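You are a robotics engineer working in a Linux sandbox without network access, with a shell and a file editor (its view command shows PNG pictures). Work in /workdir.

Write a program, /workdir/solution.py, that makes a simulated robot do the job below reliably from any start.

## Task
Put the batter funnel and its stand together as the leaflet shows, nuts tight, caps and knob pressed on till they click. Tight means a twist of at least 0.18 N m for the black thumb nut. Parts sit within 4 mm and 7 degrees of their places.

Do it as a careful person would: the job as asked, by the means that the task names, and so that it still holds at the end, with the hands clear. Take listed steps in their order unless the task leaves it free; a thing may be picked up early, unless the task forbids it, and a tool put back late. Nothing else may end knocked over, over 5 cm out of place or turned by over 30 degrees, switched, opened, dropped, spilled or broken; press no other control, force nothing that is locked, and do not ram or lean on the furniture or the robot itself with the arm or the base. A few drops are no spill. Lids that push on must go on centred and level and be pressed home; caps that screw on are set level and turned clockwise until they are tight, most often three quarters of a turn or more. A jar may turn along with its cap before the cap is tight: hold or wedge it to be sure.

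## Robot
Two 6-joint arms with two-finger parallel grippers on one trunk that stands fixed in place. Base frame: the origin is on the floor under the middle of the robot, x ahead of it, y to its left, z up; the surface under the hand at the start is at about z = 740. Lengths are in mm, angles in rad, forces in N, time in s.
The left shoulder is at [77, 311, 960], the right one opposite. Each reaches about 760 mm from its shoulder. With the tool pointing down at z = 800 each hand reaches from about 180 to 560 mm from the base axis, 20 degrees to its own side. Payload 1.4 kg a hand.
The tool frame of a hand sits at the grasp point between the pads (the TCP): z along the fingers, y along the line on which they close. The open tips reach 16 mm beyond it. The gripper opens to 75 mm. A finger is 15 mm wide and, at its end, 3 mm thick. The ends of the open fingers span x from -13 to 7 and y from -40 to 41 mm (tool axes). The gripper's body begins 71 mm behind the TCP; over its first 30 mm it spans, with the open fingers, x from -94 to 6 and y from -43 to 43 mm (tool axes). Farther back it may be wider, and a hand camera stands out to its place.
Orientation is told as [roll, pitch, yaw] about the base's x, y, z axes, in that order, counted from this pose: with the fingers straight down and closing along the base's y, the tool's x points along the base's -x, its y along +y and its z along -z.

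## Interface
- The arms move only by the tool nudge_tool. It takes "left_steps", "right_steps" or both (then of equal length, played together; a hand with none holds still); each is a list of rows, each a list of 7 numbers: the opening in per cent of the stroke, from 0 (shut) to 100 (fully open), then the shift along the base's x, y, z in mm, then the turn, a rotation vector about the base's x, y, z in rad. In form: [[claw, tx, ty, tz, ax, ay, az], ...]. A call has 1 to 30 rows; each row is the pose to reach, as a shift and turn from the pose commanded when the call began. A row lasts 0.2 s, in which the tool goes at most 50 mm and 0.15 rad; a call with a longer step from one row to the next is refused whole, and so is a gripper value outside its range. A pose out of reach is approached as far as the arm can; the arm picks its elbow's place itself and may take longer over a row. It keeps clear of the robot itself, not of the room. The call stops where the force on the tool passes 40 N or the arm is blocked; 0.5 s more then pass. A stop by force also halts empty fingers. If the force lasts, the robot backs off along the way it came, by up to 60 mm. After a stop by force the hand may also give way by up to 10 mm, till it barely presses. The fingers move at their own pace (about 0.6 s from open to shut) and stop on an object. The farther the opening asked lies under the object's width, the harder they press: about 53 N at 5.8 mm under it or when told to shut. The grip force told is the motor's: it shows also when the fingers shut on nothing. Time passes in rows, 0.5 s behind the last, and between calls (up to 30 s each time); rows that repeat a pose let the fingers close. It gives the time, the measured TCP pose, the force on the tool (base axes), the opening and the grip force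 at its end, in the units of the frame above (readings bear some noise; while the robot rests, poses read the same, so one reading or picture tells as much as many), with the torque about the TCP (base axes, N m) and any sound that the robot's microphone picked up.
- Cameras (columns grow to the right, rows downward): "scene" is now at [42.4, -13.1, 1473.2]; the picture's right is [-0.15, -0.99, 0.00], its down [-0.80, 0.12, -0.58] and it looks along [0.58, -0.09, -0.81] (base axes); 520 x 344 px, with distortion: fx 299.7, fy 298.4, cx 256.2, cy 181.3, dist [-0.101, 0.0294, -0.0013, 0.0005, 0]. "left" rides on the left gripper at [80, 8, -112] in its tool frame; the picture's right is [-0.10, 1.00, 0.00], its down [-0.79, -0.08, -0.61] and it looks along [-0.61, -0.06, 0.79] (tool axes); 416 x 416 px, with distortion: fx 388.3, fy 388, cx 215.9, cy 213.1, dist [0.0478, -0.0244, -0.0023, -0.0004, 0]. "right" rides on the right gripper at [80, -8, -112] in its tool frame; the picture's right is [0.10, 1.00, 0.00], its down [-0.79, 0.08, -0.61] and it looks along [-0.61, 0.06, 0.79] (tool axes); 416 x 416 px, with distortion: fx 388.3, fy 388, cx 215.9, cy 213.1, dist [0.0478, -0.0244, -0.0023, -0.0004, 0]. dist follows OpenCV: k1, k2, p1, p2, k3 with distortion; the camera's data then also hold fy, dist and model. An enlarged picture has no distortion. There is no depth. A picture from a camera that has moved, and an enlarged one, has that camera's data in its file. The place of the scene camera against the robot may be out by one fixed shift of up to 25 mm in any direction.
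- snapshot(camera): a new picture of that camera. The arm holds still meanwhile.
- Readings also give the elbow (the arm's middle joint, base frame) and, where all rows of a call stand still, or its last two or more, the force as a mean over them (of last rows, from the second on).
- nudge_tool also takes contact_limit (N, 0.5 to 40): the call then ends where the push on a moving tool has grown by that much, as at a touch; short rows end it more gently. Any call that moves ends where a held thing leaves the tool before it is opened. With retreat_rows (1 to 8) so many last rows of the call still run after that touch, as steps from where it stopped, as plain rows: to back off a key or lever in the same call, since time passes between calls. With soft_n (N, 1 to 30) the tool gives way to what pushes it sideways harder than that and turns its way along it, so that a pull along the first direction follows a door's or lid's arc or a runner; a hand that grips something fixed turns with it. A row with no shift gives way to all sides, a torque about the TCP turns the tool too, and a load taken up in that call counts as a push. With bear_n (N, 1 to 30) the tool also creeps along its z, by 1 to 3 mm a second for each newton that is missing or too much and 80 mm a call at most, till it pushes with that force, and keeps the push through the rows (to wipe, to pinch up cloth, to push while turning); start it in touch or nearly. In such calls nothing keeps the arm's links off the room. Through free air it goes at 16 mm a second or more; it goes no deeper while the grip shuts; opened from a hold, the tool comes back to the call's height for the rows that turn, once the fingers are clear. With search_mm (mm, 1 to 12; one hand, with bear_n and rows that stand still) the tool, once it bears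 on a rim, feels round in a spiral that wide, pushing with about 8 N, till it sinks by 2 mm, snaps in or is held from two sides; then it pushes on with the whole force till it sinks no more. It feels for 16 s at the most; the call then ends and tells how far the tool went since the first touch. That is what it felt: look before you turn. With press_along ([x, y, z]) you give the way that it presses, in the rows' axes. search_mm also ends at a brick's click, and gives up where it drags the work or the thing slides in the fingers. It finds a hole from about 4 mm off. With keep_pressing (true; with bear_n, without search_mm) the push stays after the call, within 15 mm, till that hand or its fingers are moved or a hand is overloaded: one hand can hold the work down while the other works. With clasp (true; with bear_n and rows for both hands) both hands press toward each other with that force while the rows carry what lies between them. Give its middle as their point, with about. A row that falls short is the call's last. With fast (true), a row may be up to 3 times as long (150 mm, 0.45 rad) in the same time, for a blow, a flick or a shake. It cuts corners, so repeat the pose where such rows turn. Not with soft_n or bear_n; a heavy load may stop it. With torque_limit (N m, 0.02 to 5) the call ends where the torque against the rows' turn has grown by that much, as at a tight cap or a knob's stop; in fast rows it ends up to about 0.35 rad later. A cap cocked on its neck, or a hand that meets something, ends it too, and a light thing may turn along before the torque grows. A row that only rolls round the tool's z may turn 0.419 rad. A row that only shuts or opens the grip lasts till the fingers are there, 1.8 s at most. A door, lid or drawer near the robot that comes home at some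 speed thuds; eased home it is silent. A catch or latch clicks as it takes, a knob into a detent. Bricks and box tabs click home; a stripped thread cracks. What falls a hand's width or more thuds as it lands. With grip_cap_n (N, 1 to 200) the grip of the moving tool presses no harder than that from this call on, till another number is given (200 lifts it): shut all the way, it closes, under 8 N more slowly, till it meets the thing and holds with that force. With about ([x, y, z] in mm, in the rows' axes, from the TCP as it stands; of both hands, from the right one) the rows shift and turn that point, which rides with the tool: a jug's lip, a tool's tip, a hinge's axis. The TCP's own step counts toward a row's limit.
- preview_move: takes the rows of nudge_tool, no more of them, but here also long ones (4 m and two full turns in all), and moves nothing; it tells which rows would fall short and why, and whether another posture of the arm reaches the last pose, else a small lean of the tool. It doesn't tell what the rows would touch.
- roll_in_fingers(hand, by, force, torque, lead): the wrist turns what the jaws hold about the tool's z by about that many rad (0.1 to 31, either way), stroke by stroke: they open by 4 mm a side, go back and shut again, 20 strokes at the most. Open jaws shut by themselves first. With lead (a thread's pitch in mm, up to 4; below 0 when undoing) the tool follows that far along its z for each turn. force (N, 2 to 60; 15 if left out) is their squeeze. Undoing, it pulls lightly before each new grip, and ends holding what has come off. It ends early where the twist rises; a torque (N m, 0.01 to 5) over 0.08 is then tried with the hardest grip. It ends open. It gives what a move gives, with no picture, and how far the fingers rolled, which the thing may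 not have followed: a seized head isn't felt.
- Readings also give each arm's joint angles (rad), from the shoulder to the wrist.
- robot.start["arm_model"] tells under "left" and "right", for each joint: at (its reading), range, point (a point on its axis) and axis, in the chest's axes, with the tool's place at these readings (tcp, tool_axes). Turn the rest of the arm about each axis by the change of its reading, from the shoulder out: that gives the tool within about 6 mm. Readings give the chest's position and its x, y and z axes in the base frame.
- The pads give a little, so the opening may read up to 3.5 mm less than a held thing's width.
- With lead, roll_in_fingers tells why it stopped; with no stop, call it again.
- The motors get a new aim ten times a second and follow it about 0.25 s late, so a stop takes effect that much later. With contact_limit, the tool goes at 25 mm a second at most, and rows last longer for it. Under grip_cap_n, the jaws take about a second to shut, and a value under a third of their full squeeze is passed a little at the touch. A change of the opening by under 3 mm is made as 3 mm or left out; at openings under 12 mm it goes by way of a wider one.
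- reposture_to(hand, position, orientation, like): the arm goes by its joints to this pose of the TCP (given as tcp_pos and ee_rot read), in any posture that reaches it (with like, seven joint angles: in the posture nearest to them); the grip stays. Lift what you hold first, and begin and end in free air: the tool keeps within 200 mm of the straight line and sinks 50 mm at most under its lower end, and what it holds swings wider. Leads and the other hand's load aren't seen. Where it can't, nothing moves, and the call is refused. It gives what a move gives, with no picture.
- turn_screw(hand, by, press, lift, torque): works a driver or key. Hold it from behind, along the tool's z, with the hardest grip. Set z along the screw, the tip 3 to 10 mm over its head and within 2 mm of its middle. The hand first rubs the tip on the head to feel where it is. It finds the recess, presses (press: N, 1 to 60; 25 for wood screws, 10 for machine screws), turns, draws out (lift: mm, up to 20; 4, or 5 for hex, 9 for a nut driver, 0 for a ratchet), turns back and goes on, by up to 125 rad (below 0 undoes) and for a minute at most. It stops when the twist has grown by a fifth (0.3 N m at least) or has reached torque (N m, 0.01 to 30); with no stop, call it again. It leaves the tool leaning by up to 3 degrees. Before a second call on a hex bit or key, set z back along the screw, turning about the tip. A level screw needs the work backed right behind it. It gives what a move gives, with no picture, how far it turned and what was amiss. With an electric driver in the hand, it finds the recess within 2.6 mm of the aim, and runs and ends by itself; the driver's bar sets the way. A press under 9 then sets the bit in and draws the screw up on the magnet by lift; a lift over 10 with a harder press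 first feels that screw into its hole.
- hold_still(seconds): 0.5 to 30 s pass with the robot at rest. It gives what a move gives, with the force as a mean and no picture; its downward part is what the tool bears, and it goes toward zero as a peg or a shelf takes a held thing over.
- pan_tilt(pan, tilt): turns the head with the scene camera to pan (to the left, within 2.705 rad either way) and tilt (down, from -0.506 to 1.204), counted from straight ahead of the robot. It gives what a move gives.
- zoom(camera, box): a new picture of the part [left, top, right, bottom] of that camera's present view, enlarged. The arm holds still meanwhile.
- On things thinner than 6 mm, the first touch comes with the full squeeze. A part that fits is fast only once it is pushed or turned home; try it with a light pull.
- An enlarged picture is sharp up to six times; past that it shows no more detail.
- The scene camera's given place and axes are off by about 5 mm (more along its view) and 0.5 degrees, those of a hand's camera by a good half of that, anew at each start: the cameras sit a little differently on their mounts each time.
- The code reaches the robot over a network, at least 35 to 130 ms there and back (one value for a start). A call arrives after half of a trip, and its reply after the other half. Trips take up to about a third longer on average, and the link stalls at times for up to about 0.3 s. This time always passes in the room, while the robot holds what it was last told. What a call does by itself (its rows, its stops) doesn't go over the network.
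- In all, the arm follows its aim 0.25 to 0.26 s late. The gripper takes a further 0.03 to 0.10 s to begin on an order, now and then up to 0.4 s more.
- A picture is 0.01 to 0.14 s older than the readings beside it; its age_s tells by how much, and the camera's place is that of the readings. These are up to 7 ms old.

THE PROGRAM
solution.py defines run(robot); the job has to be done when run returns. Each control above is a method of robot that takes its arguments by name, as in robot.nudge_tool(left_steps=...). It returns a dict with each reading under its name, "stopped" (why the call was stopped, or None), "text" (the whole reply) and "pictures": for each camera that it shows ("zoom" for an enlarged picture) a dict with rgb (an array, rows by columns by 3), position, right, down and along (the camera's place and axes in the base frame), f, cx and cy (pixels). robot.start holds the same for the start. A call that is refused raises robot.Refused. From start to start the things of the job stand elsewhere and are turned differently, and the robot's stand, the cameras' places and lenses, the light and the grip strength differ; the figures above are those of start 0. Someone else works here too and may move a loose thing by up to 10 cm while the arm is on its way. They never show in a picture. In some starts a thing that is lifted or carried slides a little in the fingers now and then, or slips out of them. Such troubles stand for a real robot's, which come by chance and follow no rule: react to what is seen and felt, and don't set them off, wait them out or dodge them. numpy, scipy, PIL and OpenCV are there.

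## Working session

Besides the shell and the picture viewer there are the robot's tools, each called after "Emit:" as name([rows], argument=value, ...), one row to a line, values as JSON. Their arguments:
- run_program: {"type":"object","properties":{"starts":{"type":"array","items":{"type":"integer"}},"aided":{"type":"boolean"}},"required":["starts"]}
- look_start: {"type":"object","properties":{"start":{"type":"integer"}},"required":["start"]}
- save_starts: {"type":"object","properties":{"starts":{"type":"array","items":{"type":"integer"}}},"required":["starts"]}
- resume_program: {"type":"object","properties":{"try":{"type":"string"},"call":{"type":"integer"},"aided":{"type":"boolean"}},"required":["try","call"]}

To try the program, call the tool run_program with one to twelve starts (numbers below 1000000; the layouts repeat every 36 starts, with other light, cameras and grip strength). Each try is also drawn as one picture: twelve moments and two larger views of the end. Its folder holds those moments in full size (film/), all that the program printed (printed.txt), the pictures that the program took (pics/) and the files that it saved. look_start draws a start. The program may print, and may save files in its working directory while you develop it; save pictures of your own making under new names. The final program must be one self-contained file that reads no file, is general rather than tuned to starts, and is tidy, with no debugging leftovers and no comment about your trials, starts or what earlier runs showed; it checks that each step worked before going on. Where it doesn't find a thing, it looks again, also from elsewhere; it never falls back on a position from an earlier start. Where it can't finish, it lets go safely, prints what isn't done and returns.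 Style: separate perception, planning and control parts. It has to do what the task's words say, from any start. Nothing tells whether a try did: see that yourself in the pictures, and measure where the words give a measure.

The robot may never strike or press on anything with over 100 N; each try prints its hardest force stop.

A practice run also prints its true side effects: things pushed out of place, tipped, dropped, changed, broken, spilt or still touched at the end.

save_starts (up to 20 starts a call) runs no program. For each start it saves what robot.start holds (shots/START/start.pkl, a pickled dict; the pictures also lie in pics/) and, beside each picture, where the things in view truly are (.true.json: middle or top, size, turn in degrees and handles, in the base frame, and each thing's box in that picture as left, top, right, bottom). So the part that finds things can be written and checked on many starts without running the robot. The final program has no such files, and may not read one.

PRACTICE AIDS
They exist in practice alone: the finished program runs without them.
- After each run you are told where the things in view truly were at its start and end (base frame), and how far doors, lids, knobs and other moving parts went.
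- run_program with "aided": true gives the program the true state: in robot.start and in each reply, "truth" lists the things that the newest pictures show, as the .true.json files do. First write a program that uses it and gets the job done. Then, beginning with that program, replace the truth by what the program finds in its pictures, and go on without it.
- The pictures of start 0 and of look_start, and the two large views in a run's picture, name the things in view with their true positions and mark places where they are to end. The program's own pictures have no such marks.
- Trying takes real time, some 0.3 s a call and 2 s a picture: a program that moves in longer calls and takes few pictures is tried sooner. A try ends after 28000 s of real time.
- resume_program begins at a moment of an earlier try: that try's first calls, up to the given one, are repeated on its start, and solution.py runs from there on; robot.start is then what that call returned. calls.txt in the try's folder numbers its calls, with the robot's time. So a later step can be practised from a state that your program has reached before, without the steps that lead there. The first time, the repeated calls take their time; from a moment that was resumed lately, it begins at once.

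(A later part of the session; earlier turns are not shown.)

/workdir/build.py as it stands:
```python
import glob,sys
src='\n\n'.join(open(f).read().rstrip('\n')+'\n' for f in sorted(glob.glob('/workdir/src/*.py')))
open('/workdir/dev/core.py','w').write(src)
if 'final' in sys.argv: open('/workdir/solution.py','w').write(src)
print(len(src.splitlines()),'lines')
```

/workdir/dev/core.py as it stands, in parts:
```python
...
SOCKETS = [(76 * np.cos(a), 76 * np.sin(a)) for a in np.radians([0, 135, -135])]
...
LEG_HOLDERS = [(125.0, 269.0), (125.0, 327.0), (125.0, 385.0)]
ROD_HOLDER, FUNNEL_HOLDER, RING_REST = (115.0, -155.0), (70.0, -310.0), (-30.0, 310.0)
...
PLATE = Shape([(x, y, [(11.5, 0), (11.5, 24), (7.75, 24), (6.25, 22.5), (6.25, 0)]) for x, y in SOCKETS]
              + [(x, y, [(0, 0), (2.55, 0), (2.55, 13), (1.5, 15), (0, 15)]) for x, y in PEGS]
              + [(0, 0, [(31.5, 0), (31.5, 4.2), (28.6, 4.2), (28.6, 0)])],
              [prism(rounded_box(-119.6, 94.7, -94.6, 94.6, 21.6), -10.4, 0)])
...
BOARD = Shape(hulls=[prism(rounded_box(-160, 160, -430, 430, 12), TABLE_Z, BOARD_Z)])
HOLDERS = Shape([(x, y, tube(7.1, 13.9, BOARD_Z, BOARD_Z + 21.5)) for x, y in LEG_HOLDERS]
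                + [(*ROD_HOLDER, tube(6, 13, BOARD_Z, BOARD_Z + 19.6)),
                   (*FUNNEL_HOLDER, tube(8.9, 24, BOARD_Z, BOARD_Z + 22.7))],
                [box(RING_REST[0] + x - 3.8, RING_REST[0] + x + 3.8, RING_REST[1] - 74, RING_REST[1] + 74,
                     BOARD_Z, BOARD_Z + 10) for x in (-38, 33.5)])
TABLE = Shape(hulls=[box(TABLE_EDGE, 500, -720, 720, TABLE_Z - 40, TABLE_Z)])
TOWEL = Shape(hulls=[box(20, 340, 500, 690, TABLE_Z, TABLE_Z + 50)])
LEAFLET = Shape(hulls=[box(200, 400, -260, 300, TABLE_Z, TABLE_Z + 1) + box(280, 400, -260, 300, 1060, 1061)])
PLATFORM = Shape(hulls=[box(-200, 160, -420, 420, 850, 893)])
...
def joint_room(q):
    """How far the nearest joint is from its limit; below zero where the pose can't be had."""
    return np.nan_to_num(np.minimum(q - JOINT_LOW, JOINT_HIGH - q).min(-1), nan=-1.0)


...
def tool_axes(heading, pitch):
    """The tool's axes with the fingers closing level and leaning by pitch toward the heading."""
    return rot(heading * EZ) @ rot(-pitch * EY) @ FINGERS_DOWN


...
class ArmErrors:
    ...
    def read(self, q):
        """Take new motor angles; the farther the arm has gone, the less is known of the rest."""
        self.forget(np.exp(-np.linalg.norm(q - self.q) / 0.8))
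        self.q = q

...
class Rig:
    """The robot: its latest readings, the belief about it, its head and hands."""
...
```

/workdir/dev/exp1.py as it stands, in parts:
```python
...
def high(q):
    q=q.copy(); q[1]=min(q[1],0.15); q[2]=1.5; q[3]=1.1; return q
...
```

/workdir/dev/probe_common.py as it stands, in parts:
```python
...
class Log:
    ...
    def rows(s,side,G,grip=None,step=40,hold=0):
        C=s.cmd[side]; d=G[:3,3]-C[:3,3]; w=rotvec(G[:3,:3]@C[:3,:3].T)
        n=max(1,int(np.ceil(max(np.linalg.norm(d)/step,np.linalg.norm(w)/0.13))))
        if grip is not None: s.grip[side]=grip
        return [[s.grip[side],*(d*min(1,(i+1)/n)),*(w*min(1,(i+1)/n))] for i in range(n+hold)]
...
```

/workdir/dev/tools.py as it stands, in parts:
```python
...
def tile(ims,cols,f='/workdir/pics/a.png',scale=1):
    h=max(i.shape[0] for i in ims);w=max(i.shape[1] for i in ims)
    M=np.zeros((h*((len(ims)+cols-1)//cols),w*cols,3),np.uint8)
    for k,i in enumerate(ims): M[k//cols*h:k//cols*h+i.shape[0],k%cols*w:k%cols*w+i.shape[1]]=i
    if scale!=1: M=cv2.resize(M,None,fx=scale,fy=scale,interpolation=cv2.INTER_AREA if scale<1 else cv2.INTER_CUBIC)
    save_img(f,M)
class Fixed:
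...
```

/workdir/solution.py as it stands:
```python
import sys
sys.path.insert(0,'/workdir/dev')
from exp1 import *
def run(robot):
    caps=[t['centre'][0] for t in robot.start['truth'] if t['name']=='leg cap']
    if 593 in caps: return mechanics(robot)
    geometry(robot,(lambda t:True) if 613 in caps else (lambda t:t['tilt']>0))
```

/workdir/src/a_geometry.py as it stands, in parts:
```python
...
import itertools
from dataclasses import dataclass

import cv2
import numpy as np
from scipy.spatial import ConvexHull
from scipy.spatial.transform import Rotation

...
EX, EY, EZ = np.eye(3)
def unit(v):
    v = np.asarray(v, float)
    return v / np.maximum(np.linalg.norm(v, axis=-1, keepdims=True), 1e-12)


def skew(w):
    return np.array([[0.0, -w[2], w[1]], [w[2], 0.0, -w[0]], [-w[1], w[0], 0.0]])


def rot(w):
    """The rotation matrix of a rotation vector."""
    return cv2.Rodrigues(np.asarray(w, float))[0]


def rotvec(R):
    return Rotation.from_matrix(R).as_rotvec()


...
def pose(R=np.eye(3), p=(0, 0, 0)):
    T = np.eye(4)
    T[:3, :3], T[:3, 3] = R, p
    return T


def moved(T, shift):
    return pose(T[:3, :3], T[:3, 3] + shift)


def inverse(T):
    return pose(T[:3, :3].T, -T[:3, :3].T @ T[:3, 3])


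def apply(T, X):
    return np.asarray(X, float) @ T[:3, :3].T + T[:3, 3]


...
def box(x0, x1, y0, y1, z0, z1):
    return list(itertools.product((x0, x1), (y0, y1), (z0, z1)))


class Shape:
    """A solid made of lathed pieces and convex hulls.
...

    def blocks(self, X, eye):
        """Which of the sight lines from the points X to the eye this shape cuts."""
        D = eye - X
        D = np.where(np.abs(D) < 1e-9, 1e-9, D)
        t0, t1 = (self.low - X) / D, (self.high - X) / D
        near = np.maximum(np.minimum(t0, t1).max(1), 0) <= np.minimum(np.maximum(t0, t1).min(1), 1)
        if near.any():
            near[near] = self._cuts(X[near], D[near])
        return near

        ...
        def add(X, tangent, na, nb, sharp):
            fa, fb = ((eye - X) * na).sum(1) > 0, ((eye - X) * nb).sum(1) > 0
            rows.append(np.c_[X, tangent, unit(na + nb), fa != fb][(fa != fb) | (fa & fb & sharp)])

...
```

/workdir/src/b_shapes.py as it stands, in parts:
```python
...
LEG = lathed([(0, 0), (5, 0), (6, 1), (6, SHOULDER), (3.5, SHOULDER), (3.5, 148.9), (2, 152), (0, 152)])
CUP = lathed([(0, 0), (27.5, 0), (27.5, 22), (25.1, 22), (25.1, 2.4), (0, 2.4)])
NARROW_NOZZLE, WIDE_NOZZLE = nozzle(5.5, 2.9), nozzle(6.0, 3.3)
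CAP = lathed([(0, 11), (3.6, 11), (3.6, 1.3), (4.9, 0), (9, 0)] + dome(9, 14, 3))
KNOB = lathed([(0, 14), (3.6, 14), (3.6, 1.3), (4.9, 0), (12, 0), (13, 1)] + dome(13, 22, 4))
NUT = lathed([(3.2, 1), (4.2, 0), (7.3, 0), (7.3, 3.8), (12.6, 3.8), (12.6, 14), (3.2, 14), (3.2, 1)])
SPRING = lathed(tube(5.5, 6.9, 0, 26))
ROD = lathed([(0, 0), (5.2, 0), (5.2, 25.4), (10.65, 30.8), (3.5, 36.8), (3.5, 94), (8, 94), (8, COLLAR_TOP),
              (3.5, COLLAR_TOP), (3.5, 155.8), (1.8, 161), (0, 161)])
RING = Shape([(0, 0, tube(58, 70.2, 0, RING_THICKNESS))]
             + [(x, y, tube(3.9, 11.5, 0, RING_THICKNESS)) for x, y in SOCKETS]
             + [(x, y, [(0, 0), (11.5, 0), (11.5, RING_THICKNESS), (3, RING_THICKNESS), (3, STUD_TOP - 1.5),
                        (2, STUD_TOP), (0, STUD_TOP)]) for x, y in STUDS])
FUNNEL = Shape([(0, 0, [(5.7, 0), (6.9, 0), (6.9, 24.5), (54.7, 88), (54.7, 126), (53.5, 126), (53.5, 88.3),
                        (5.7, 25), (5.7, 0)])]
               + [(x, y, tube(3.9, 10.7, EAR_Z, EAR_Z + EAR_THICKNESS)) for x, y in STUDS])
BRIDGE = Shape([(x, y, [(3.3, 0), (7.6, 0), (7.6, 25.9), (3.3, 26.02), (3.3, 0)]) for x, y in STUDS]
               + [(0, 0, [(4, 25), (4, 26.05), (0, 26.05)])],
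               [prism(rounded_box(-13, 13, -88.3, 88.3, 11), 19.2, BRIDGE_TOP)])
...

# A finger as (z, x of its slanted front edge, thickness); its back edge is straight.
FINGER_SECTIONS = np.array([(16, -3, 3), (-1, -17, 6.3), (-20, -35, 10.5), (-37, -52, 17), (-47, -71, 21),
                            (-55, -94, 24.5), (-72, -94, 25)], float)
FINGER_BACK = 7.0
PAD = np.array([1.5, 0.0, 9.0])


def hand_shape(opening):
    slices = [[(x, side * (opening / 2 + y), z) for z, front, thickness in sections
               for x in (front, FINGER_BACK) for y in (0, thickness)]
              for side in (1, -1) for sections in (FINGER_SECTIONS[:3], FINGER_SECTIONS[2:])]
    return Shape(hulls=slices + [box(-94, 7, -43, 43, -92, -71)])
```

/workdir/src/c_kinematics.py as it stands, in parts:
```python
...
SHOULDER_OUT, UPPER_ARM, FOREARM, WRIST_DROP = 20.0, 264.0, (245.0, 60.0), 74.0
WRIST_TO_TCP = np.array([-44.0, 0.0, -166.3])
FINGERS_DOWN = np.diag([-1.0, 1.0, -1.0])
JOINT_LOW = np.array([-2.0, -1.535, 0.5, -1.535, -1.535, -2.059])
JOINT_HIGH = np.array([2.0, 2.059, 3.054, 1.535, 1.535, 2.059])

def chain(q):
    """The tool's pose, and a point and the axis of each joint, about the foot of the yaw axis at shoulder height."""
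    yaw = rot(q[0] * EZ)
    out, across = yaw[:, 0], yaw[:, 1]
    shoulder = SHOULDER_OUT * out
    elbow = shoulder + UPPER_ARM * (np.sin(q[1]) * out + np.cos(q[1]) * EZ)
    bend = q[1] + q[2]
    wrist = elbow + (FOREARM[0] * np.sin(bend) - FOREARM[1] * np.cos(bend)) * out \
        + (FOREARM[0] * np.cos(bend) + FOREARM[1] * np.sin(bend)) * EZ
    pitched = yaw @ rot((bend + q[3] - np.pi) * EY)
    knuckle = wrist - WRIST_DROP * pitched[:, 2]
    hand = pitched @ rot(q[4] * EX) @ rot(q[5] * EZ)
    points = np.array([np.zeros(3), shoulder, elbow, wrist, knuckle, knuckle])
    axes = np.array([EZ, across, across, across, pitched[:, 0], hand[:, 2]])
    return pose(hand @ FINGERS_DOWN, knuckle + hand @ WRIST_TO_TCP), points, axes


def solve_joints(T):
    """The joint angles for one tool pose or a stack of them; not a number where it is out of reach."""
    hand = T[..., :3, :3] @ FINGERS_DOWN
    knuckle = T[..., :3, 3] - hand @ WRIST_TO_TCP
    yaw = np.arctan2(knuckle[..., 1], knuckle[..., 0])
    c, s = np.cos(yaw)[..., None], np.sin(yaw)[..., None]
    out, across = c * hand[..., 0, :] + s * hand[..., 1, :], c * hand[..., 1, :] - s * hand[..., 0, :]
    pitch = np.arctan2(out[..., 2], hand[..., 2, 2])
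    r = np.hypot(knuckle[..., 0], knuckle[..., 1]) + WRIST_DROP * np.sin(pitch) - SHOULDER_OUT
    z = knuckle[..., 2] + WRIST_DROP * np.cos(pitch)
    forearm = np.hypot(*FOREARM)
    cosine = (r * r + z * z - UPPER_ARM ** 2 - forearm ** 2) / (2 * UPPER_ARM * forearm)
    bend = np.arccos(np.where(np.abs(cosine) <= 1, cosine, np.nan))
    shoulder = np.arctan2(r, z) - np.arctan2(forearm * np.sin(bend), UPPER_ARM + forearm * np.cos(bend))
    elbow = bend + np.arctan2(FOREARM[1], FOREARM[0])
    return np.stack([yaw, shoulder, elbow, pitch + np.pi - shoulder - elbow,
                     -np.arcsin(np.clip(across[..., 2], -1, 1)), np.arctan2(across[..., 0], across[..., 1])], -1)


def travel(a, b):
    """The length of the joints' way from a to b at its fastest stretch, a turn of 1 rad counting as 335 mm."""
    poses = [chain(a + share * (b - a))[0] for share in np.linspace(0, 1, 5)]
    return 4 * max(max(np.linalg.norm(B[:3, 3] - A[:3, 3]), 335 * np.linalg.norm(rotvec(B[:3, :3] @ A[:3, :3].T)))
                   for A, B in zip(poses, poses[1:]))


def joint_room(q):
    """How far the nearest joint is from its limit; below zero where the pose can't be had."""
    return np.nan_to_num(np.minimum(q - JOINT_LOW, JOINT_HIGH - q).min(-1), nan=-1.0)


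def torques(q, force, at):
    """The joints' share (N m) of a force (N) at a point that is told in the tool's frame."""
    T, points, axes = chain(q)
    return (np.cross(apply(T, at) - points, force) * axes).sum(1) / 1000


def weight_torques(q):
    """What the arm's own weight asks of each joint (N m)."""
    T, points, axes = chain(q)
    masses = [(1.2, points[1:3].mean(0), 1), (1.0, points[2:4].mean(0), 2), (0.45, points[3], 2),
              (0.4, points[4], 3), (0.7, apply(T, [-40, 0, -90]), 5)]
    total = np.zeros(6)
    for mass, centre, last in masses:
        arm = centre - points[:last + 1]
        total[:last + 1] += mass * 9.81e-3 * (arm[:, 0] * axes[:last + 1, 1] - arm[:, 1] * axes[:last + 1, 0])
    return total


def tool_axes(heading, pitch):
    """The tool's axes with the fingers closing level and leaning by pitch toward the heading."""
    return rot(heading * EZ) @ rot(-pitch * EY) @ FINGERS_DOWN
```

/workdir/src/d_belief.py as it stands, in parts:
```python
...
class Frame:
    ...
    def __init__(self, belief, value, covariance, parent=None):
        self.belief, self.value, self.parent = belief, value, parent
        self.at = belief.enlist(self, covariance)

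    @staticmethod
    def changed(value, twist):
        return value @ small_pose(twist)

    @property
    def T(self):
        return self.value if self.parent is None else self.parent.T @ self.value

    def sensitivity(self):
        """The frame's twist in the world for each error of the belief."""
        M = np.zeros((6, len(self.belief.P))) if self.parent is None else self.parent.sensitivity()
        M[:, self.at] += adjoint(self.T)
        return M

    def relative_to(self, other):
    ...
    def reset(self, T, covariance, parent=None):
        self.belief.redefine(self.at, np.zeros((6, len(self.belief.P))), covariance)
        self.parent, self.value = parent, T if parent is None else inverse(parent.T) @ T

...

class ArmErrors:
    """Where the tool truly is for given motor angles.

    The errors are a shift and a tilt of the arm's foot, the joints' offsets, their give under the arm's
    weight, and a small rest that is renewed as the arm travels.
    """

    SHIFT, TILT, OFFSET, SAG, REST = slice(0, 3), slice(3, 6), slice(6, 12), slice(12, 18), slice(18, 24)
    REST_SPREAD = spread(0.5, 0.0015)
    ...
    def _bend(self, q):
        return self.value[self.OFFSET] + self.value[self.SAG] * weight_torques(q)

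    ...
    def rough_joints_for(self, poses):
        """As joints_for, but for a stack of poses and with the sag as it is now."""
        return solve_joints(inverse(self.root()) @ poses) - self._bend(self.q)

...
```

View /workdir/pics/a.png

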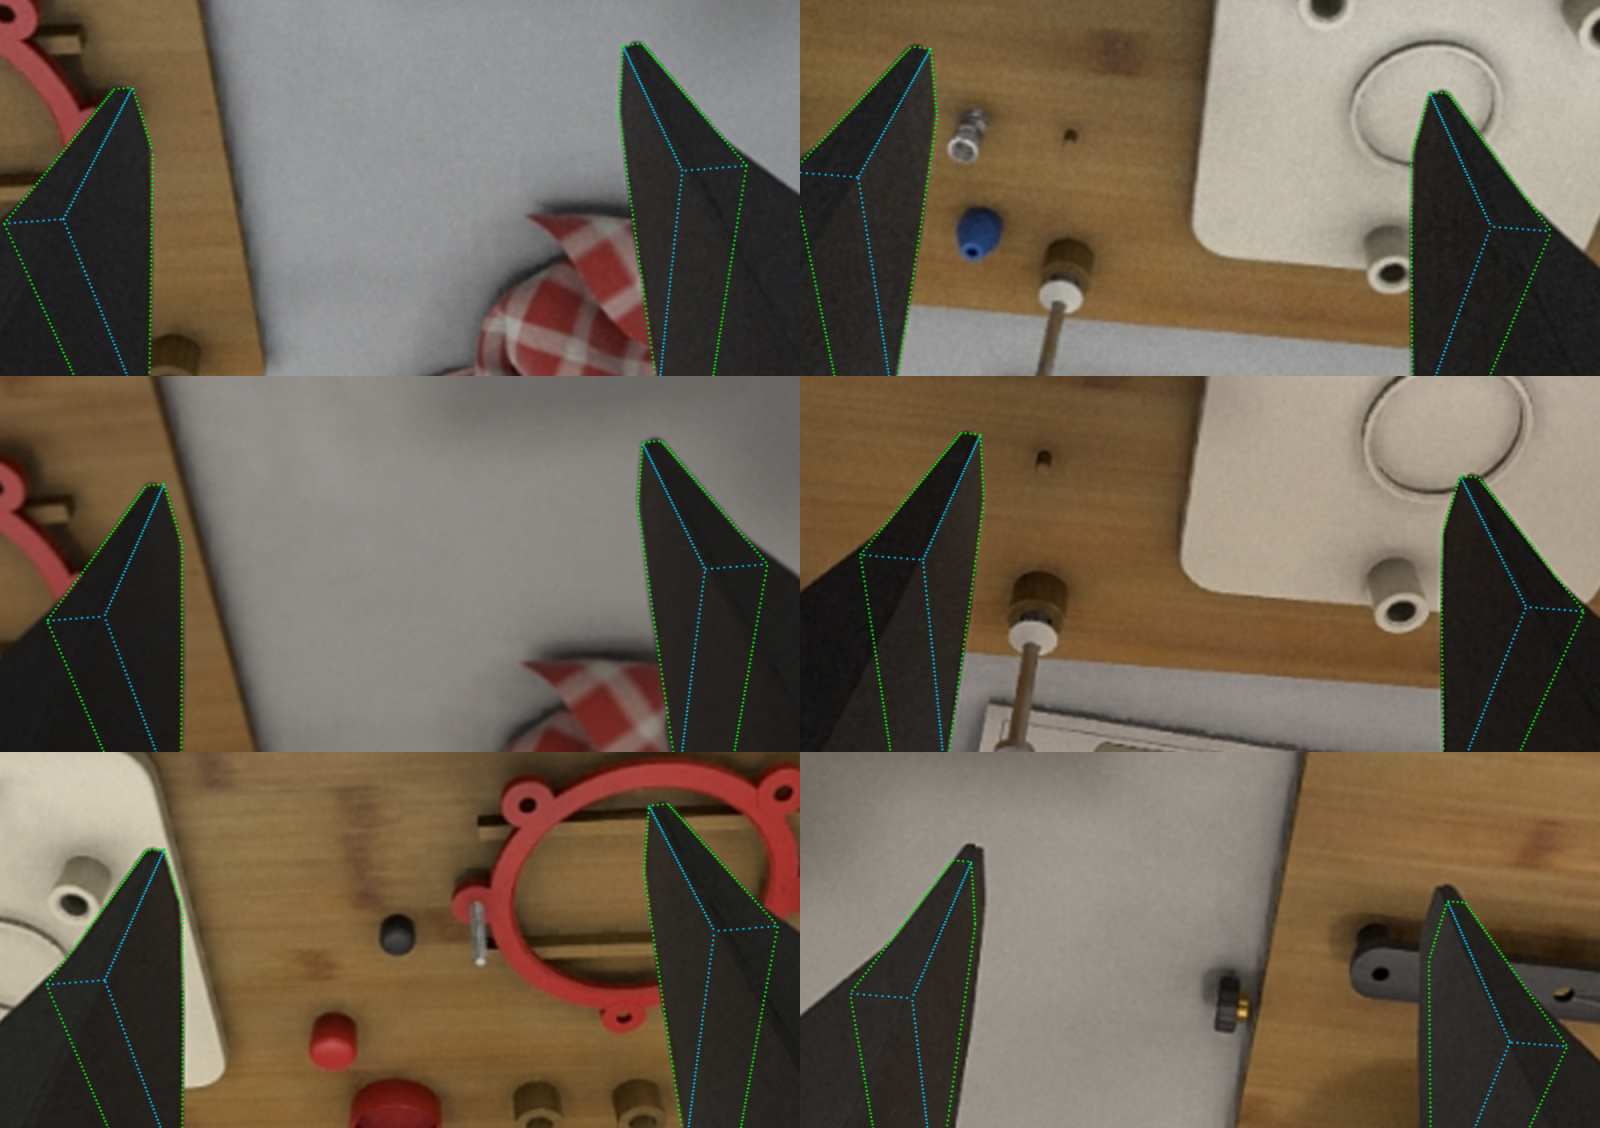

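```bash
cd /workdir
python3 - <<'E'
import re
p='/workdir/src/a_geometry.py'; s=open(p).read()
s=s.replace('''def rotvec(R):''','''def turning(axis, angle):
    """The rotations about a unit axis by one angle or by a stack of angles."""
    K, angle = skew(axis), np.asarray(angle, float)[..., None, None]
    return np.eye(3) + np.sin(angle) * K + (1 - np.cos(angle)) * (K @ K)


def rotvec(R):''')
s=s.replace('''    T = np.eye(4)
    T[:3, :3], T[:3, 3] = R, p
    return T


def moved(T, shift):
    return pose(T[:3, :3], T[:3, 3] + shift)


def inverse(T):
    return pose(T[:3, :3].T, -T[:3, :3].T @ T[:3, 3])


def apply(T, X):
    return np.asarray(X, float) @ T[:3, :3].T + T[:3, 3]
''','''    T = np.zeros(np.broadcast_shapes(np.shape(R)[:-2], np.shape(p)[:-1]) + (4, 4))
    T[..., :3, :3], T[..., :3, 3], T[..., 3, 3] = R, p, 1
    return T


def moved(T, shift):
    return pose(T[..., :3, :3], T[..., :3, 3] + shift)


def inverse(T):
    return pose(T[:3, :3].T, -T[:3, :3].T @ T[:3, 3])


def apply(T, X):
    """The points X of the frame T (or of each frame of a stack) in the frame that T is told in."""
    X = np.asarray(X, float)
    return X @ np.swapaxes(T[..., :3, :3], -1, -2) + (T[..., :3, 3] if X.ndim == 1 else T[..., None, :3, 3])
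''')
s=s.replace('''    def blocks(self, X, eye):''','''    def _skin(self):
        """Points on the surface, about 7 mm apart."""
        points = [np.linspace(r[:3], r[3:6], int(np.linalg.norm(r[3:6] - r[:3]) / 7) + 2) for r in self.ridges]
        for x, y, r0, z0, r1, z1 in self.faces:
            for r, z in np.linspace((r0, z0), (r1, z1), int(np.hypot(r1 - r0, z1 - z0) / 9) + 1, endpoint=False):
                a = np.linspace(0, 2 * np.pi, 4 * int(r / 4 + 1.5), endpoint=False)
                points.append(np.c_[x + r * np.cos(a), y + r * np.sin(a), z + 0 * a])
        return np.unique(np.vstack(points).round(2), axis=0)

    def blocks(self, X, eye):''')
s=s.replace("    def _skin(self):","    @cached_property\n    def skin(self):")
s=s.replace("from dataclasses import dataclass\n","from dataclasses import dataclass, field\nfrom functools import cached_property, lru_cache\n")
open(p,'w').write(s)

p='/workdir/src/c_kinematics.py'; s=open(p).read()
a=s.index('def chain(q):'); b=s.index('def solve_joints')
s=s[:a]+'''def chain(q):
    """The tool's pose, and a point and the axis of each joint, for one set of joint angles or a stack of them.

    They are told about the point where the yaw axis is at the shoulder's height.
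    """
    yaw = turning(EZ, q[..., 0])
    upper = yaw @ turning(EY, q[..., 1])
    lower = upper @ turning(EY, q[..., 2])
    pitched = lower @ turning(EY, q[..., 3] - np.pi)
    hand = pitched @ turning(EX, q[..., 4]) @ turning(EZ, q[..., 5])
    shoulder = SHOULDER_OUT * yaw[..., 0]
    elbow = shoulder + UPPER_ARM * upper[..., 2]
    wrist = elbow + FOREARM[0] * lower[..., 2] - FOREARM[1] * lower[..., 0]
    knuckle = wrist - WRIST_DROP * pitched[..., 2]
    points = np.stack([0 * shoulder, shoulder, elbow, wrist, knuckle, knuckle], -2)
    axes = np.stack([yaw[..., 2], yaw[..., 1], yaw[..., 1], yaw[..., 1], pitched[..., 0], hand[..., 2]], -2)
    return pose(hand @ FINGERS_DOWN, knuckle + hand @ WRIST_TO_TCP), points, axes


'''+s[b:]
a=s.index('def travel(a, b):'); b=s.index('def joint_room')
s=s[:a]+'''def travel(a, b):
    """The length of the tool's way between two sets of joint angles at its fastest, 1 rad counting as 335 mm."""
    T = chain(np.linspace(a, b, 7))[0]
    turns = np.arccos(np.clip(((T[1:, :3, :3] * T[:-1, :3, :3]).sum((1, 2)) - 1) / 2, -1, 1))
    return 6 * max(np.linalg.norm(np.diff(T[:, :3, 3], axis=0), axis=1).max(), 335 * turns.max())


'''+s[b:]
a=s.index('def torques(q, force, at):'); b=s.index('def weight_torques')
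s=s[:a]+'''def jacobian(q, at):
    """The shift of a point (told in the tool's frame) and the tool's turn for a turn of each joint."""
    T, points, axes = chain(q)
    return np.c_[np.cross(axes, apply(T, at) - points), axes].T


'''+s[b:]
s=s.replace("return rot(heading * EZ) @ rot(-pitch * EY) @ FINGERS_DOWN","return turning(EZ, heading) @ turning(-EY, pitch) @ FINGERS_DOWN")
s=s.replace("JOINT_LOW = np.array([-2.0, -1.535, 0.5,","JOINT_LOW = np.array([-2.0, -1.535, 0.42,")
open(p,'w').write(s)

p='/workdir/src/b_shapes.py'; s=open(p).read()
a=s.index('# A finger as')
s=s[:a]+'''# A finger as (z, x of its slanted front edge, thickness); its back edge is straight.
FINGER_SECTIONS = np.array([(16, -5, 3), (-18, -33.5, 8.5), (-37, -52, 17), (-47, -71, 21),
                            (-55, -94, 25), (-72, -94, 25)], float)
FINGER_BACK = 7.0
PAD = np.array([1.0, 0.0, 9.0])
FULL_OPENING = 75.0
OPEN_FINGERTIPS = Shape(hulls=[[(x, side * (FULL_OPENING / 2 + y), z)
                                for z, xs, ys in ((16, (-5.4, 6.5), (0.2, 3.0)), (-18, (-33.5, 7.5), (0.95, 8.5)))
                                for x in xs for y in ys] for side in (1, -1)])


@lru_cache(None)
def hand_shape(opening):
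    """The hand as it hides things from the cameras."""
    slices = [[(x, side * (opening / 2 + y), z) for z, front, thickness in sections
               for x in (front - 0.5, FINGER_BACK + 0.5) for y in (0.2, thickness + 0.5)]
              for side in (1, -1) for sections in (FINGER_SECTIONS[:2], FINGER_SECTIONS[1:])]
    return Shape([(-44, 0, [(0, -200), (31, -200), (31, -92), (0, -92)])], slices + [box(-94, 9, -43, 43, -92, -63)])


@lru_cache(None)
def hand_balls(opening):
    """Balls (x, y, z, radius) that cover the hand. Away from the fingertips they are wider, for safety."""
    balls = []
    for z in (14.5, 10, 4, -3, -11, -20, -31, -44, -60):
        front, thickness = (np.interp(-z, -FINGER_SECTIONS[:, 0], FINGER_SECTIONS[:, k]) for k in (1, 2))
        r = thickness / 2
        for x in np.linspace(front + r, FINGER_BACK - r, int((FINGER_BACK - front) / (2 * r + 3)) + 2):
            balls += [(x, side * (opening / 2 + r), z, r + max(0.0, -0.06 * z)) for side in (1, -1)]
    balls += [(x, y, -81, 17) for x in np.linspace(-83, -4, 5) for y in np.linspace(-33, 33, 4)]
    balls += [(-44, 0, z, 38) for z in (-110, -140, -172)] + [(-80, 0, -102, 24)]
    balls += [(x, 0, -122, 12) for x in (0, 18, 36, 54)]
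    return np.array(balls + [(86, 0, -119, 26)], float)


@dataclass(eq=False)
class Rest:
    """A way to lie on a level floor: the tilt from upright, and how far off that the part may be let go."""

    tilt: float
    leeway: float = 0.0


@dataclass(eq=False)
class Kind:
    """A kind of part. A hold is a point between the pads, the fingers' heading there and the width they meet."""

    name: str
    shape: Shape
    colour: str
    holds: list
    rests: list
    turns: int = 0
    flips: bool = False
    squeeze: float = 30.0

    @cached_property
    def symmetries(self):
        count = self.turns or 24
        spins = pose(turning(EZ, np.arange(count) * 2 * np.pi / count))
        flip = pose(turning(EX, np.pi), self.shape.high[2] * EZ)
        return np.concatenate([spins, spins @ flip]) if self.flips else spins

    def resting(self, R, x, y, floor):
        """The pose with these axes that has its middle over x, y and its lowest point on the floor."""
        middle = R @ (self.shape.middle * EZ if self.turns == 1 else self.shape.middle)
        return pose(R, [x - middle[0], y - middle[1], floor - (self.shape.skin @ R[2]).min()])


def across(width, *heights):
    return [((0, 0, z), 0.0, width) for z in heights]


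def along_wall(radius, z, width, degrees):
    return [((radius * np.cos(a), radius * np.sin(a), z), a + side * np.pi / 2, width)
            for a in np.radians(degrees) for side in (1, -1)]


LYING, UPSIDE_DOWN = np.pi / 2, np.pi
NOZZLE_RESTS = [Rest(0, 0.55), Rest(LYING), Rest(1.97), Rest(UPSIDE_DOWN)]
KINDS = {kind.name: kind for kind in [
    Kind("wide nozzle", WIDE_NOZZLE, "yellow", across(22, 8), NOZZLE_RESTS),
    Kind("narrow nozzle", NARROW_NOZZLE, "blue", across(22, 8), NOZZLE_RESTS),
    Kind("drip cup", CUP, "red", across(55, 13), [Rest(0, 0.55), Rest(LYING), Rest(UPSIDE_DOWN)], squeeze=15.0),
    Kind("leg", LEG, "steel", across(12, 115, 90), [Rest(LYING, 0.02)]),
    Kind("carrier ring", RING, "red", along_wall(64, 3.5, 12, [s * a for s in (1, -1) for a in (25, 45, 65, 112, 160)]
                                                  + [180]), [Rest(0, 0.02)], turns=1, squeeze=50.0),
    Kind("cap", CAP, "black", across(18, 8), [Rest(0, 0.5), Rest(LYING, 0.37), Rest(UPSIDE_DOWN)], squeeze=50.0),
    Kind("funnel", FUNNEL, "steel", along_wall(54.1, 120, 1.2, range(-60, 61, 15)), [Rest(0)], turns=2, squeeze=50.0),
    Kind("valve rod", ROD, "steel", across(7, 147), [Rest(LYING, 0.02)]),
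    Kind("spring", SPRING, "steel", across(13.8, 17), [Rest(0, 0.2), Rest(LYING, 0.4)], flips=True, squeeze=15.0),
    Kind("bridge", BRIDGE, "black", [((0, y, 22), np.pi / 2, 26) for y in (-45, -22, 0, 22)], [Rest(0, 0.02)],
         turns=2, squeeze=50.0),
    Kind("thumb nut", NUT, "black", across(25, 9), [Rest(0, 0.37), Rest(LYING, 0.2), Rest(UPSIDE_DOWN)], squeeze=50.0),
    Kind("knob", KNOB, "red", across(26, 12), [Rest(0, 0.5), Rest(LYING, 0.4), Rest(UPSIDE_DOWN)], squeeze=50.0),
]}
'''
open(p,'w').write(s)
E
python3 build.py; cd dev; python3 - <<'E'
from tools import *
q=np.array([.3,.4,1.6,.7,.2,-.5]); T,P,A=chain(q); print(solve_joints(T)-q, chain(np.array([q,q]))[0].shape, travel(q,q+.1))
print(len(hand_balls(30)), {k:len(v.shape.skin) for k,v in KINDS.items()})
import json
r=pickle.load(open('/workdir/shots/0/start.pkl','rb')); print([ (j['range']) for j in r['arm_model']['right']['joints']] if 'joints' in r['arm_model']['right'] else r['arm_model']['right'].keys())
print(r.keys())
E
```

```text
966 lines
[ 0. -0.  0.  0.  0.  0.] (2, 4, 4) 122.43467871431697
113 {'wide nozzle': 112, 'narrow nozzle': 108, 'drip cup': 325, 'leg': 245, 'carrier ring': 754, 'cap': 117, 'funnel': 1416, 'valve rod': 217, 'spring': 80, 'bridge': 312, 'thumb nut': 116, 'knob': 165}
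dict_keys(['at', 'range', 'point', 'axis', 'slides', 'tcp', 'tool_axes'])
dict_keys(['stopped', 'text', 'time_s', 'left_tcp_pos', 'left_ee_rot', 'left_wrist_force', 'left_ft_torque', 'left_grip_width', 'left_gripper_force', 'left_joint angles', 'left_elbow', 'right_tcp_pos', 'right_ee_rot', 'right_wrist_force', 'right_ft_torque', 'right_grip_width', 'right_gripper_force', 'right_joint angles', 'right_elbow', 'chest position', 'chest axes', 'head pan, tilt', 'pictures', 'arm_model'])
```

```bash
cd /workdir; cat > src/g_planning.py <<'E'
# ======================================================================================
# Planning: free room, routes, grips and regrips
# ======================================================================================

SPARE_OPENING = 14.0
PITCH_STEP = np.radians(10)


def clearance(centres, radii, bodies, far=30.0):
    """For each set of balls in a stack, the smallest gap to any of the bodies (at most far)."""
    flat, radii = centres.reshape(-1, 3), np.tile(radii, len(centres))
    gaps = np.full(len(flat), far)
    low, high = flat.min(0) - radii.max() - far, flat.max(0) + radii.max() + far
    for body in bodies:
        T, shape = body.T, body.shape
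        corners = apply(T, shape.corners)
        if (corners.max(0) > low).all() and (corners.min(0) < high).all():
            local = apply(inverse(T), flat)
            outside = np.maximum(np.abs(local - shape.middle) - (shape.high - shape.middle), 0)
            near = np.flatnonzero(np.sqrt((outside * outside).sum(1)) - radii < gaps)
            if len(near):
                gaps[near] = np.minimum(gaps[near], shape.distance(local[near]) - radii[near])
    return gaps.reshape(len(centres), -1).min(1)


def arm_balls(arm, q, balls):
    """Centres and radii of the balls that ride with the tool and of those round the links, for a stack of angles."""
    T, points, axes = arm.rough_chain(q)
    shoulder, elbow, wrist, knuckle = np.moveaxis(points[:, 1:5], 1, 0)
    links = [knuckle + 62 * axes[:, 4], (knuckle + wrist) / 2, *np.linspace(wrist, elbow, 6), (shoulder + elbow) / 2]
    return (np.concatenate([apply(T, balls[:, :3]), np.stack(links, 1)], 1),
            np.r_[balls[:, 3], np.full(len(links), 44.0)])


def gaps_between(centres, radii, other_centres, other_radii):
    """For each set of balls in a stack, the smallest gap to one other set of balls."""
    gaps = cdist(centres.reshape(-1, 3), other_centres) - other_radii
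    return (gaps.min(1).reshape(len(centres), -1) - radii).min(1)


class Room:
    """What one arm, with these balls riding on its tool, has to keep clear of."""

    def __init__(self, arm, balls, bodies, other=None):
        self.arm, self.balls, self.bodies, self.other = arm, balls, bodies, other

    def gaps(self, q):
        centres, radii = arm_balls(self.arm, np.asarray(q), self.balls)
        gaps = clearance(centres, radii, self.bodies)
        return gaps if self.other is None else np.minimum(gaps, gaps_between(centres, radii, *self.other) - 10)

    def route(self, goal, margin=20.0):
        """The corners of a free way in joint space from where the arm is to the goal, or None."""
        ends = np.array([self.arm.q, goal])
        end_gaps, end_tools = self.gaps(ends), self.arm.rough_chain(ends)[0]

        def free(q):
            away = cdist(self.arm.rough_chain(q)[0][:, :3, 3], end_tools[:, :3, 3])
            return self.gaps(q) > np.minimum((end_gaps - 1.5 + 0.2 * away).min(1), margin)

        def passable(a, b):
            q = np.linspace(a, b, int(travel(a, b) / 12) + 2)
            return free(q[2::5] if len(q) > 10 else q).all() and free(q).all()

        if passable(*ends):
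            return [goal]
        rng = np.random.default_rng(0)
        inward = unit((self.arm.root()[:3, 3] - end_tools[:, :3, 3]) * [1, 1, 0])
        raised = [self.arm.rough_joints_for(moved(end_tools, up * EZ + back * inward))
                  for up in (0, 35, 80, 140, 200) for back in (0, 60, 140) if up or back]
        mixed = ends[0] + rng.uniform(-0.1, 1.1, (160, 1)) * (ends[1] - ends[0])
        nodes = np.vstack(raised + [mixed + rng.normal([0, -0.3, 0, 0, 0, 0], 0.3, mixed.shape)])
        nodes = nodes[joint_room(nodes) > 0.05]
        nodes = np.vstack([ends, nodes[free(nodes)]])
        scaled = nodes * [450, 450, 350, 335, 335, 250]
        lengths = cdist(scaled, scaled) + 80
        lengths[0, 1] = lengths[1, 0] = np.inf
        known = set()
        for _ in range(250):
            before = dijkstra(lengths, indices=0, return_predecessors=True)[1]
            path = [1]
            while path[-1] > 0:
                path.append(before[path[-1]])
            if path[-1] < 0:
                break
            for a, b in zip(path, path[1:]):
                if (a, b) not in known and not passable(nodes[a], nodes[b]):
                    lengths[a, b] = lengths[b, a] = np.inf
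                    break
                known.add((a, b))
            else:
                return list(nodes[path[-2::-1]])
        return None


def strain(q):
    """A cost for postures near the joints' limits and with a stretched elbow."""
    room = joint_room(q)
    cost = 2 * np.maximum(0.9 - q[..., 2], 0) + 3 * np.maximum(0.3 - room, 0) + 0.15 * (q[..., 4:] ** 2).sum(-1)
    return np.where(room > 0.06, cost, np.inf)


def way_out(T):
    """The tool's poses on leaving a part that it held at T: up first, then back to where the camera sees it."""
    back = -T[..., :3, 2]
    return np.array([moved(T, up * EZ + away * back) for up, away in ((0, 0), (10, 0), (20, 0), (20, 20), (20, 42))])


@dataclass
class Grips:
    """Poses of the tool in a part's frame. Those that differ in pitch alone follow each other in rows."""

    T: np.ndarray
    pitch: np.ndarray
    cost: np.ndarray
    width: float
    row: int


@lru_cache(None)
def grips_for(kind):
    pitches = np.arange(-17, 19) * PITCH_STEP if kind.turns == 0 else np.arange(-3, 10) * PITCH_STEP
    poses, cost = [], []
    for (point, heading, width), out in itertools.product(kind.holds, (-6, -3, 0, 3)):
        R = tool_axes(heading, pitches)
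        poses.append(pose(R, point - R @ (PAD + out * EZ)))
        cost += [0.012 * (out + 6) ** 2] * len(pitches)
    poses, balls = np.concatenate(poses), hand_balls(round(width + SPARE_OPENING))
    fits = clearance(apply(poses, balls[:, :3]), balls[:, 3], [Solid(kind.shape)]) > 1.5
    return Grips(poses, np.resize(pitches, len(poses)), np.where(fits, cost, np.inf), width, len(pitches))


def grips_like(kind, T, leeway):
    """The grip T, and what it would be if the part were turned between the pads by up to the leeway."""
    turns = np.linspace(-leeway, leeway, 7) if leeway > 0.05 else np.zeros(1)
    poses = T @ pose(p=PAD) @ pose(turning(EY, turns)) @ pose(p=-PAD)
    return Grips(poses, 0 * turns, 5 * np.abs(turns), kind.holds[0][2], len(turns))


class Reach:
    """What each grip costs one arm on a part in a given pose. Collisions are checked in full only on demand."""

    def __init__(self, arm, kind, grips, T, lift, floors, bodies, extra=0.0):
        self.arm, self.part_pose = arm, T
        self.room = Room(arm, hand_balls(round(min(grips.width + SPARE_OPENING, FULL_OPENING))), bodies)
        self.tools = (T @ kind.symmetries) @ grips.T[:, None]
        self.cost = np.full(self.tools.shape[:2], np.inf)
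        self.cost[:] = (grips.cost + extra)[:, None]
        self.cost[self.tools[..., 2, 2] > 0.3] = np.inf
        for rise in (0, lift):
            left = np.isfinite(self.cost)
            self.cost[left] += strain(arm.rough_joints_for(moved(self.tools[left], rise * EZ))) / 2
        left = np.isfinite(self.cost)
        if left.any():
            balls = self.room.balls[ConvexHull(self.room.balls[:, :3]).vertices]
            low = clearance(apply(self.tools[left], balls[:, :3]), balls[:, 3], floors, far=2.0) < 1
            self.cost[left] += np.where(low, np.inf, 0)
        self.checked = np.zeros(len(self.cost), bool)

    @property
    def least(self):
        return self.cost.min(1)

    def check(self, grip):
        self.checked[grip] = True
        turns = np.flatnonzero(np.isfinite(self.cost[grip]))
        q = self.arm.rough_joints_for(way_out(self.tools[grip, turns]))
        gaps = np.where(joint_room(q) > 0.04, self.room.gaps(np.nan_to_num(q).reshape(-1, 6)).reshape(len(q), -1), 0)
        tight = 0.25 * np.maximum(4 - gaps[0], 0) + 0.15 * np.maximum(10 - gaps[2:].min(0), 0)
        self.cost[grip, turns] += np.where(gaps.min(0) > 1, tight, np.inf)

    def tool(self, grip):
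        return self.tools[grip, self.cost[grip].argmin()]

    def best(self):
        """The tool's pose for the cheapest grip that is free, or None."""
        while np.isfinite(self.least.min()):
            grip = self.least.argmin()
            if self.checked[grip]:
                return self.tool(grip)
            self.check(grip)
        return None


@dataclass
class Stop:
    """A pose on a part's way to its place, with each hand's reach there."""

    reaches: list
    leeway: float = 0.0

    def taking(self):
        return np.concatenate([reach.least for reach in self.reaches])

    def leaving(self, row):
        """For each grip: the cost of letting the part go here, and the grip whose tool pose serves for it."""
        costs, steps = self.taking(), int(self.leeway / PITCH_STEP)
        index, shifts = np.arange(len(costs)), np.arange(-steps, steps + 1)[:, None]
        near = index - index % row + (index + shifts) % row
        options = costs[near] + 5 * PITCH_STEP * np.abs(shifts)
        return options.min(0), near[options.argmin(0), index]


def cheapest_way(start, stopovers, goal, row):
    """The cost and the first move (hand's number, tool's pose, next stop) of the best way through up to two stopovers."""
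    stops = [start, *stopovers, goal]
    takes, leaves = [s.taking() for s in stops], [s.leaving(row) for s in stops]
    count = len(takes[0]) // len(start.reaches)
    moves = np.array([(take + [cost for cost, _ in leaves]).min(1) for take in takes]) + 6.0
    for _ in range(400):
        total = moves[0, :, None] + moves + moves[:, -1]
        np.fill_diagonal(total, moves[0] + moves[:, -1])
        total[[0, -1]] = total[:, [0, -1]] = np.inf
        total[-1, -1] = moves[0, -1]
        if not np.isfinite(total.min()):
            break
        path = list(dict.fromkeys([0, *np.unravel_index(total.argmin(), total.shape), len(stops) - 1]))
        grips = [(takes[a] + leaves[b][0]).argmin() for a, b in zip(path, path[1:])]
        used = [use for a, b, g in zip(path, path[1:], grips) for use in ((a, g), (b, leaves[b][1][g]))]
        unchecked = [(i, g) for i, g in dict.fromkeys(used) if not stops[i].reaches[g // count].checked[g % count]]
        if not unchecked:
            hand = grips[0] // count
            return total.min(), hand, start.reaches[hand].tool(grips[0] % count), stops[path[1]]
        for i, g in unchecked:
            stops[i].reaches[g // count].check(g % count)
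            takes[i], leaves[i] = stops[i].taking(), stops[i].leaving(row)
            moves[i] = (takes[i] + [cost for cost, _ in leaves]).min(1) + 6.0
            moves[:, i] = (takes + leaves[i][0]).min(1) + 6.0
    return np.inf, None, None, None


def camera_poses(arm, mount, focus, distances, pitches):
    """Tool poses that aim the hand's camera at a point, a little beyond the fingertips, and their joint angles."""
    heading, pitch, distance = (a.ravel() for a in np.meshgrid(np.arange(20) * np.pi / 10, pitches, distances))
    R = tool_axes(heading, pitch)
    tools = pose(R, focus - R @ unit([-0.48, 0, 0.88]) * distance[:, None] - R @ mount[:3, 3])
    q = arm.rough_joints_for(tools)
    return tools[joint_room(q) > 0.12], q[joint_room(q) > 0.12]
E
python3 - <<'E'
p='/workdir/src/a_geometry.py'; s=open(p).read()
s=s.replace("from scipy.spatial import ConvexHull\n","from scipy.sparse.csgraph import dijkstra\nfrom scipy.spatial import ConvexHull\nfrom scipy.spatial.distance import cdist\n")
open(p,'w').write(s)
p='/workdir/src/d_belief.py'; s=open(p).read()
s=s.replace('''class ArmErrors:''','''class Solid:
    """A shape that pictures don't correct: it rides with a frame or stands in the world."""

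    def __init__(self, shape, frame=None):
        self.shape, self.frame = shape, frame

    @property
    def T(self):
        return np.eye(4) if self.frame is None else self.frame.T


class ArmErrors:''')
s=s.replace('''    @property
    def T(self):
        key =''','''    def rough_chain(self, q):
        """The chain in the world for a stack of motor angles, with the sag as it is now."""
        root = self.root()
        T, points, axes = chain(q + self._bend(self.q))
        return root @ T, apply(root, points), axes @ root[:3, :3].T

    @property
    def T(self):
        key =''')
open(p,'w').write(s)
E
python3 build.py; cd dev; cat > p1.py <<'E'
from tools import *
class R: pass
r=R(); r.start=pickle.load(open('/workdir/shots/0/start.pkl','rb')); rig=Rig(r)
def S(shape,p,R=np.eye(3)): return Fixed(pose(R,p),shape)
arms=[h.tool for h in rig.hands.values()]
floors=[Solid(BOARD),Solid(TABLE),Solid(PLATFORM,rig.base)]
fixed=floors+[Solid(HOLDERS),Solid(LEAFLET),Solid(TOWEL),S(PLATE,[0,0,766])]
legs0=[S(LEG,[x,y,752]) for x,y in LEG_HOLDERS]; legs=[S(LEG,[x,y,766]) for x,y in SOCKETS]
ring=S(RING,[0,0,902]); fun=S(FUNNEL,[0,0,803]); rod=S(ROD,[0,0,800]); br=S(BRIDGE,[0,0,911]); caps=[S(CAP,[x,y,909]) for x,y in SOCKETS]
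cases=[('leg',legs0[0].T,legs[0].T,36,legs0[1:],[]),('leg',legs0[2].T,legs[2].T,36,[],legs[:2]),('carrier ring',pose(p=[*RING_REST,762]),ring.T,30,[],legs),
('funnel',pose(p=[*FUNNEL_HOLDER,752]),fun.T,120,[],legs+caps+[ring]),('funnel',pose(turning(EZ,1.5),[106,-345,752]),fun.T,120,[],legs+caps+[ring]),('valve rod',pose(p=[*ROD_HOLDER,752]),rod.T,145,[],legs+caps+[ring,fun]),
('bridge',pose(p=[-45,-310,752]),br.T,55,[],legs+caps+[ring,fun,rod]),('cap',pose(p=[178,313,740]),caps[0].T,25,[],legs+[ring]),('thumb nut',pose(p=[-110,-380,752]),pose(p=[0,76,937]),25,[],legs+caps+[ring,fun,rod,br])]
for O in((385,-130),(385,70),(535,-130),(535,-30),(535,70)):
  rig.base.reset(pose(p=[-O[0],-O[1],0]),np.zeros((6,6))); out=[]
  for name,A,B,lift,oa,ob in cases:
    k=KINDS[name]; g=grips_for(k); t=time.time()
    a=Stop([Reach(x,k,g,A,30,floors,fixed+oa+ob) for x in arms]); b=Stop([Reach(x,k,g,B,lift,floors,fixed+oa+ob,np.where((g.pitch>-.2)&(g.pitch<1.7),np.abs(g.pitch-.5),np.inf)) for x in arms])
    c,h,T,_=cheapest_way(a,[],b,g.row)
    out.append(f"{name[:6]}:"+(f"{'LR'[h]}{np.degrees(np.arccos(-T[2,2])):.0f}/{c-6:.1f}" if h is not None else 'none')+f"({time.time()-t:.1f}s)")
  print(O,*out)
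E
python3 p1.py
```

```text
1225 lines
(385, -130) leg:L40/0.2(0.0s) leg:L30/0.0(0.0s) carrie:R30/0.8(0.1s) funnel:R30/0.7(0.1s) funnel:R30/0.6(0.2s) valve :R30/0.0(0.0s) bridge:R30/0.5(0.0s) cap:L40/3.3(0.0s) thumb :R20/2.3(0.1s)
(385, 70) leg:L30/0.0(0.0s) leg:L30/0.0(0.0s) carrie:L30/1.1(0.1s) funnel:R30/0.6(0.1s) funnel:R30/0.6(0.1s) valve :R40/0.3(0.0s) bridge:L40/0.5(0.0s) cap:L30/2.5(0.1s) thumb :L50/2.9(0.1s)
(535, -130) leg:L70/0.7(0.0s) leg:L50/0.4(0.0s) carrie:R50/1.4(0.0s) funnel:R40/0.8(0.1s) funnel:R40/0.8(0.1s) valve :R50/0.4(0.0s) bridge:R50/1.8(0.0s) cap:none(0.0s) thumb :R30/2.6(0.1s)
(535, -30) leg:L50/0.4(0.0s) leg:L40/0.2(0.0s) carrie:L40/1.5(0.1s) funnel:R50/0.8(0.1s) funnel:R50/0.8(0.1s) valve :R50/0.4(0.0s) bridge:none(0.0s) cap:none(0.0s) thumb :R50/2.9(0.1s)
(535, 70) leg:L40/0.2(0.0s) leg:L40/0.3(0.0s) carrie:L40/1.7(0.1s) funnel:R60/0.9(0.1s) funnel:R60/0.9(0.0s) valve :R60/0.6(0.0s) bridge:none(0.0s) cap:none(0.0s) thumb :R60/3.4(0.1s)
```

```bash
cd /workdir/dev; cat >> p1.py <<'E'
name,A,B,lift,oa,ob=cases[6]; k=KINDS[name]; g=grips_for(k)
for O in((535,-30),(535,70),(485,70)):
  rig.base.reset(pose(p=[-O[0],-O[1],0]),np.zeros((6,6)))
  for i,x in enumerate(arms):
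    for nm,T,l in(('pick',A,30),('goal',B,48)):
        re=Reach(x,k,g,T,l,floors,fixed+ob)
        for j in range(len(g.T)):
            if np.isfinite(re.least[j]): re.check(j)
        c=re.least.reshape(4,4,-1).min(1)
        print(O,'LR'[i],nm,[[int(round(np.degrees(p))) for p in g.pitch[:g.row][np.isfinite(row)]] for row in c])
E
python3 p1.py | tail -12
```

```text
(535, -30) L pick [[], [], [], []]
(535, -30) L goal [[], [60, 70, 80], [60, 70], [60, 70]]
(535, -30) R pick [[-30, -20, -10, 0, 10, 20, 30, 40], [-30, -20, -10, 0, 10, 20, 30, 40, 50], [-30, -20, -10, 0, 10, 20, 30, 40, 50], [-30, -20, -10, 0, 10, 20, 30, 40, 50]]
(535, -30) R goal [[], [50, 60, 70, 80], [60, 70], [60, 70]]
(535, 70) L pick [[], [], [], []]
(535, 70) L goal [[], [50, 60, 70, 80], [50, 60, 70], [50, 60, 70]]
(535, 70) R pick [[-30, -20, -10, 0, 10, 20, 30, 40, 50], [-30, -20, -10, 0, 10, 20, 30, 40, 50], [-30, -20, -10, 0, 10, 20, 30, 40, 50], [-30, -20, -10, 0, 10, 20, 30, 40, 50]]
(535, 70) R goal [[], [60, 70, 80], [60, 70], [70]]
(485, 70) L pick [[40], [50], [50], []]
(485, 70) L goal [[-30, -20], [-30, -20, 30, 40, 50, 60, 70, 80], [-30, -20, 30, 40, 50, 60, 70], [-30, -20, 30, 40, 50, 60, 70]]
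(485, 70) R pick [[-30, -20, -10, 0, 10, 20, 30, 40], [-30, -20, -10, 0, 10, 20, 30, 40, 50], [-30, -20, -10, 0, 10, 20, 30, 40, 50], [-30, -20, -10, 0, 10, 20, 30, 40, 50]]
(485, 70) R goal [[], [50, 60, 70, 80], [50, 60, 70], [50, 60, 70]]
```

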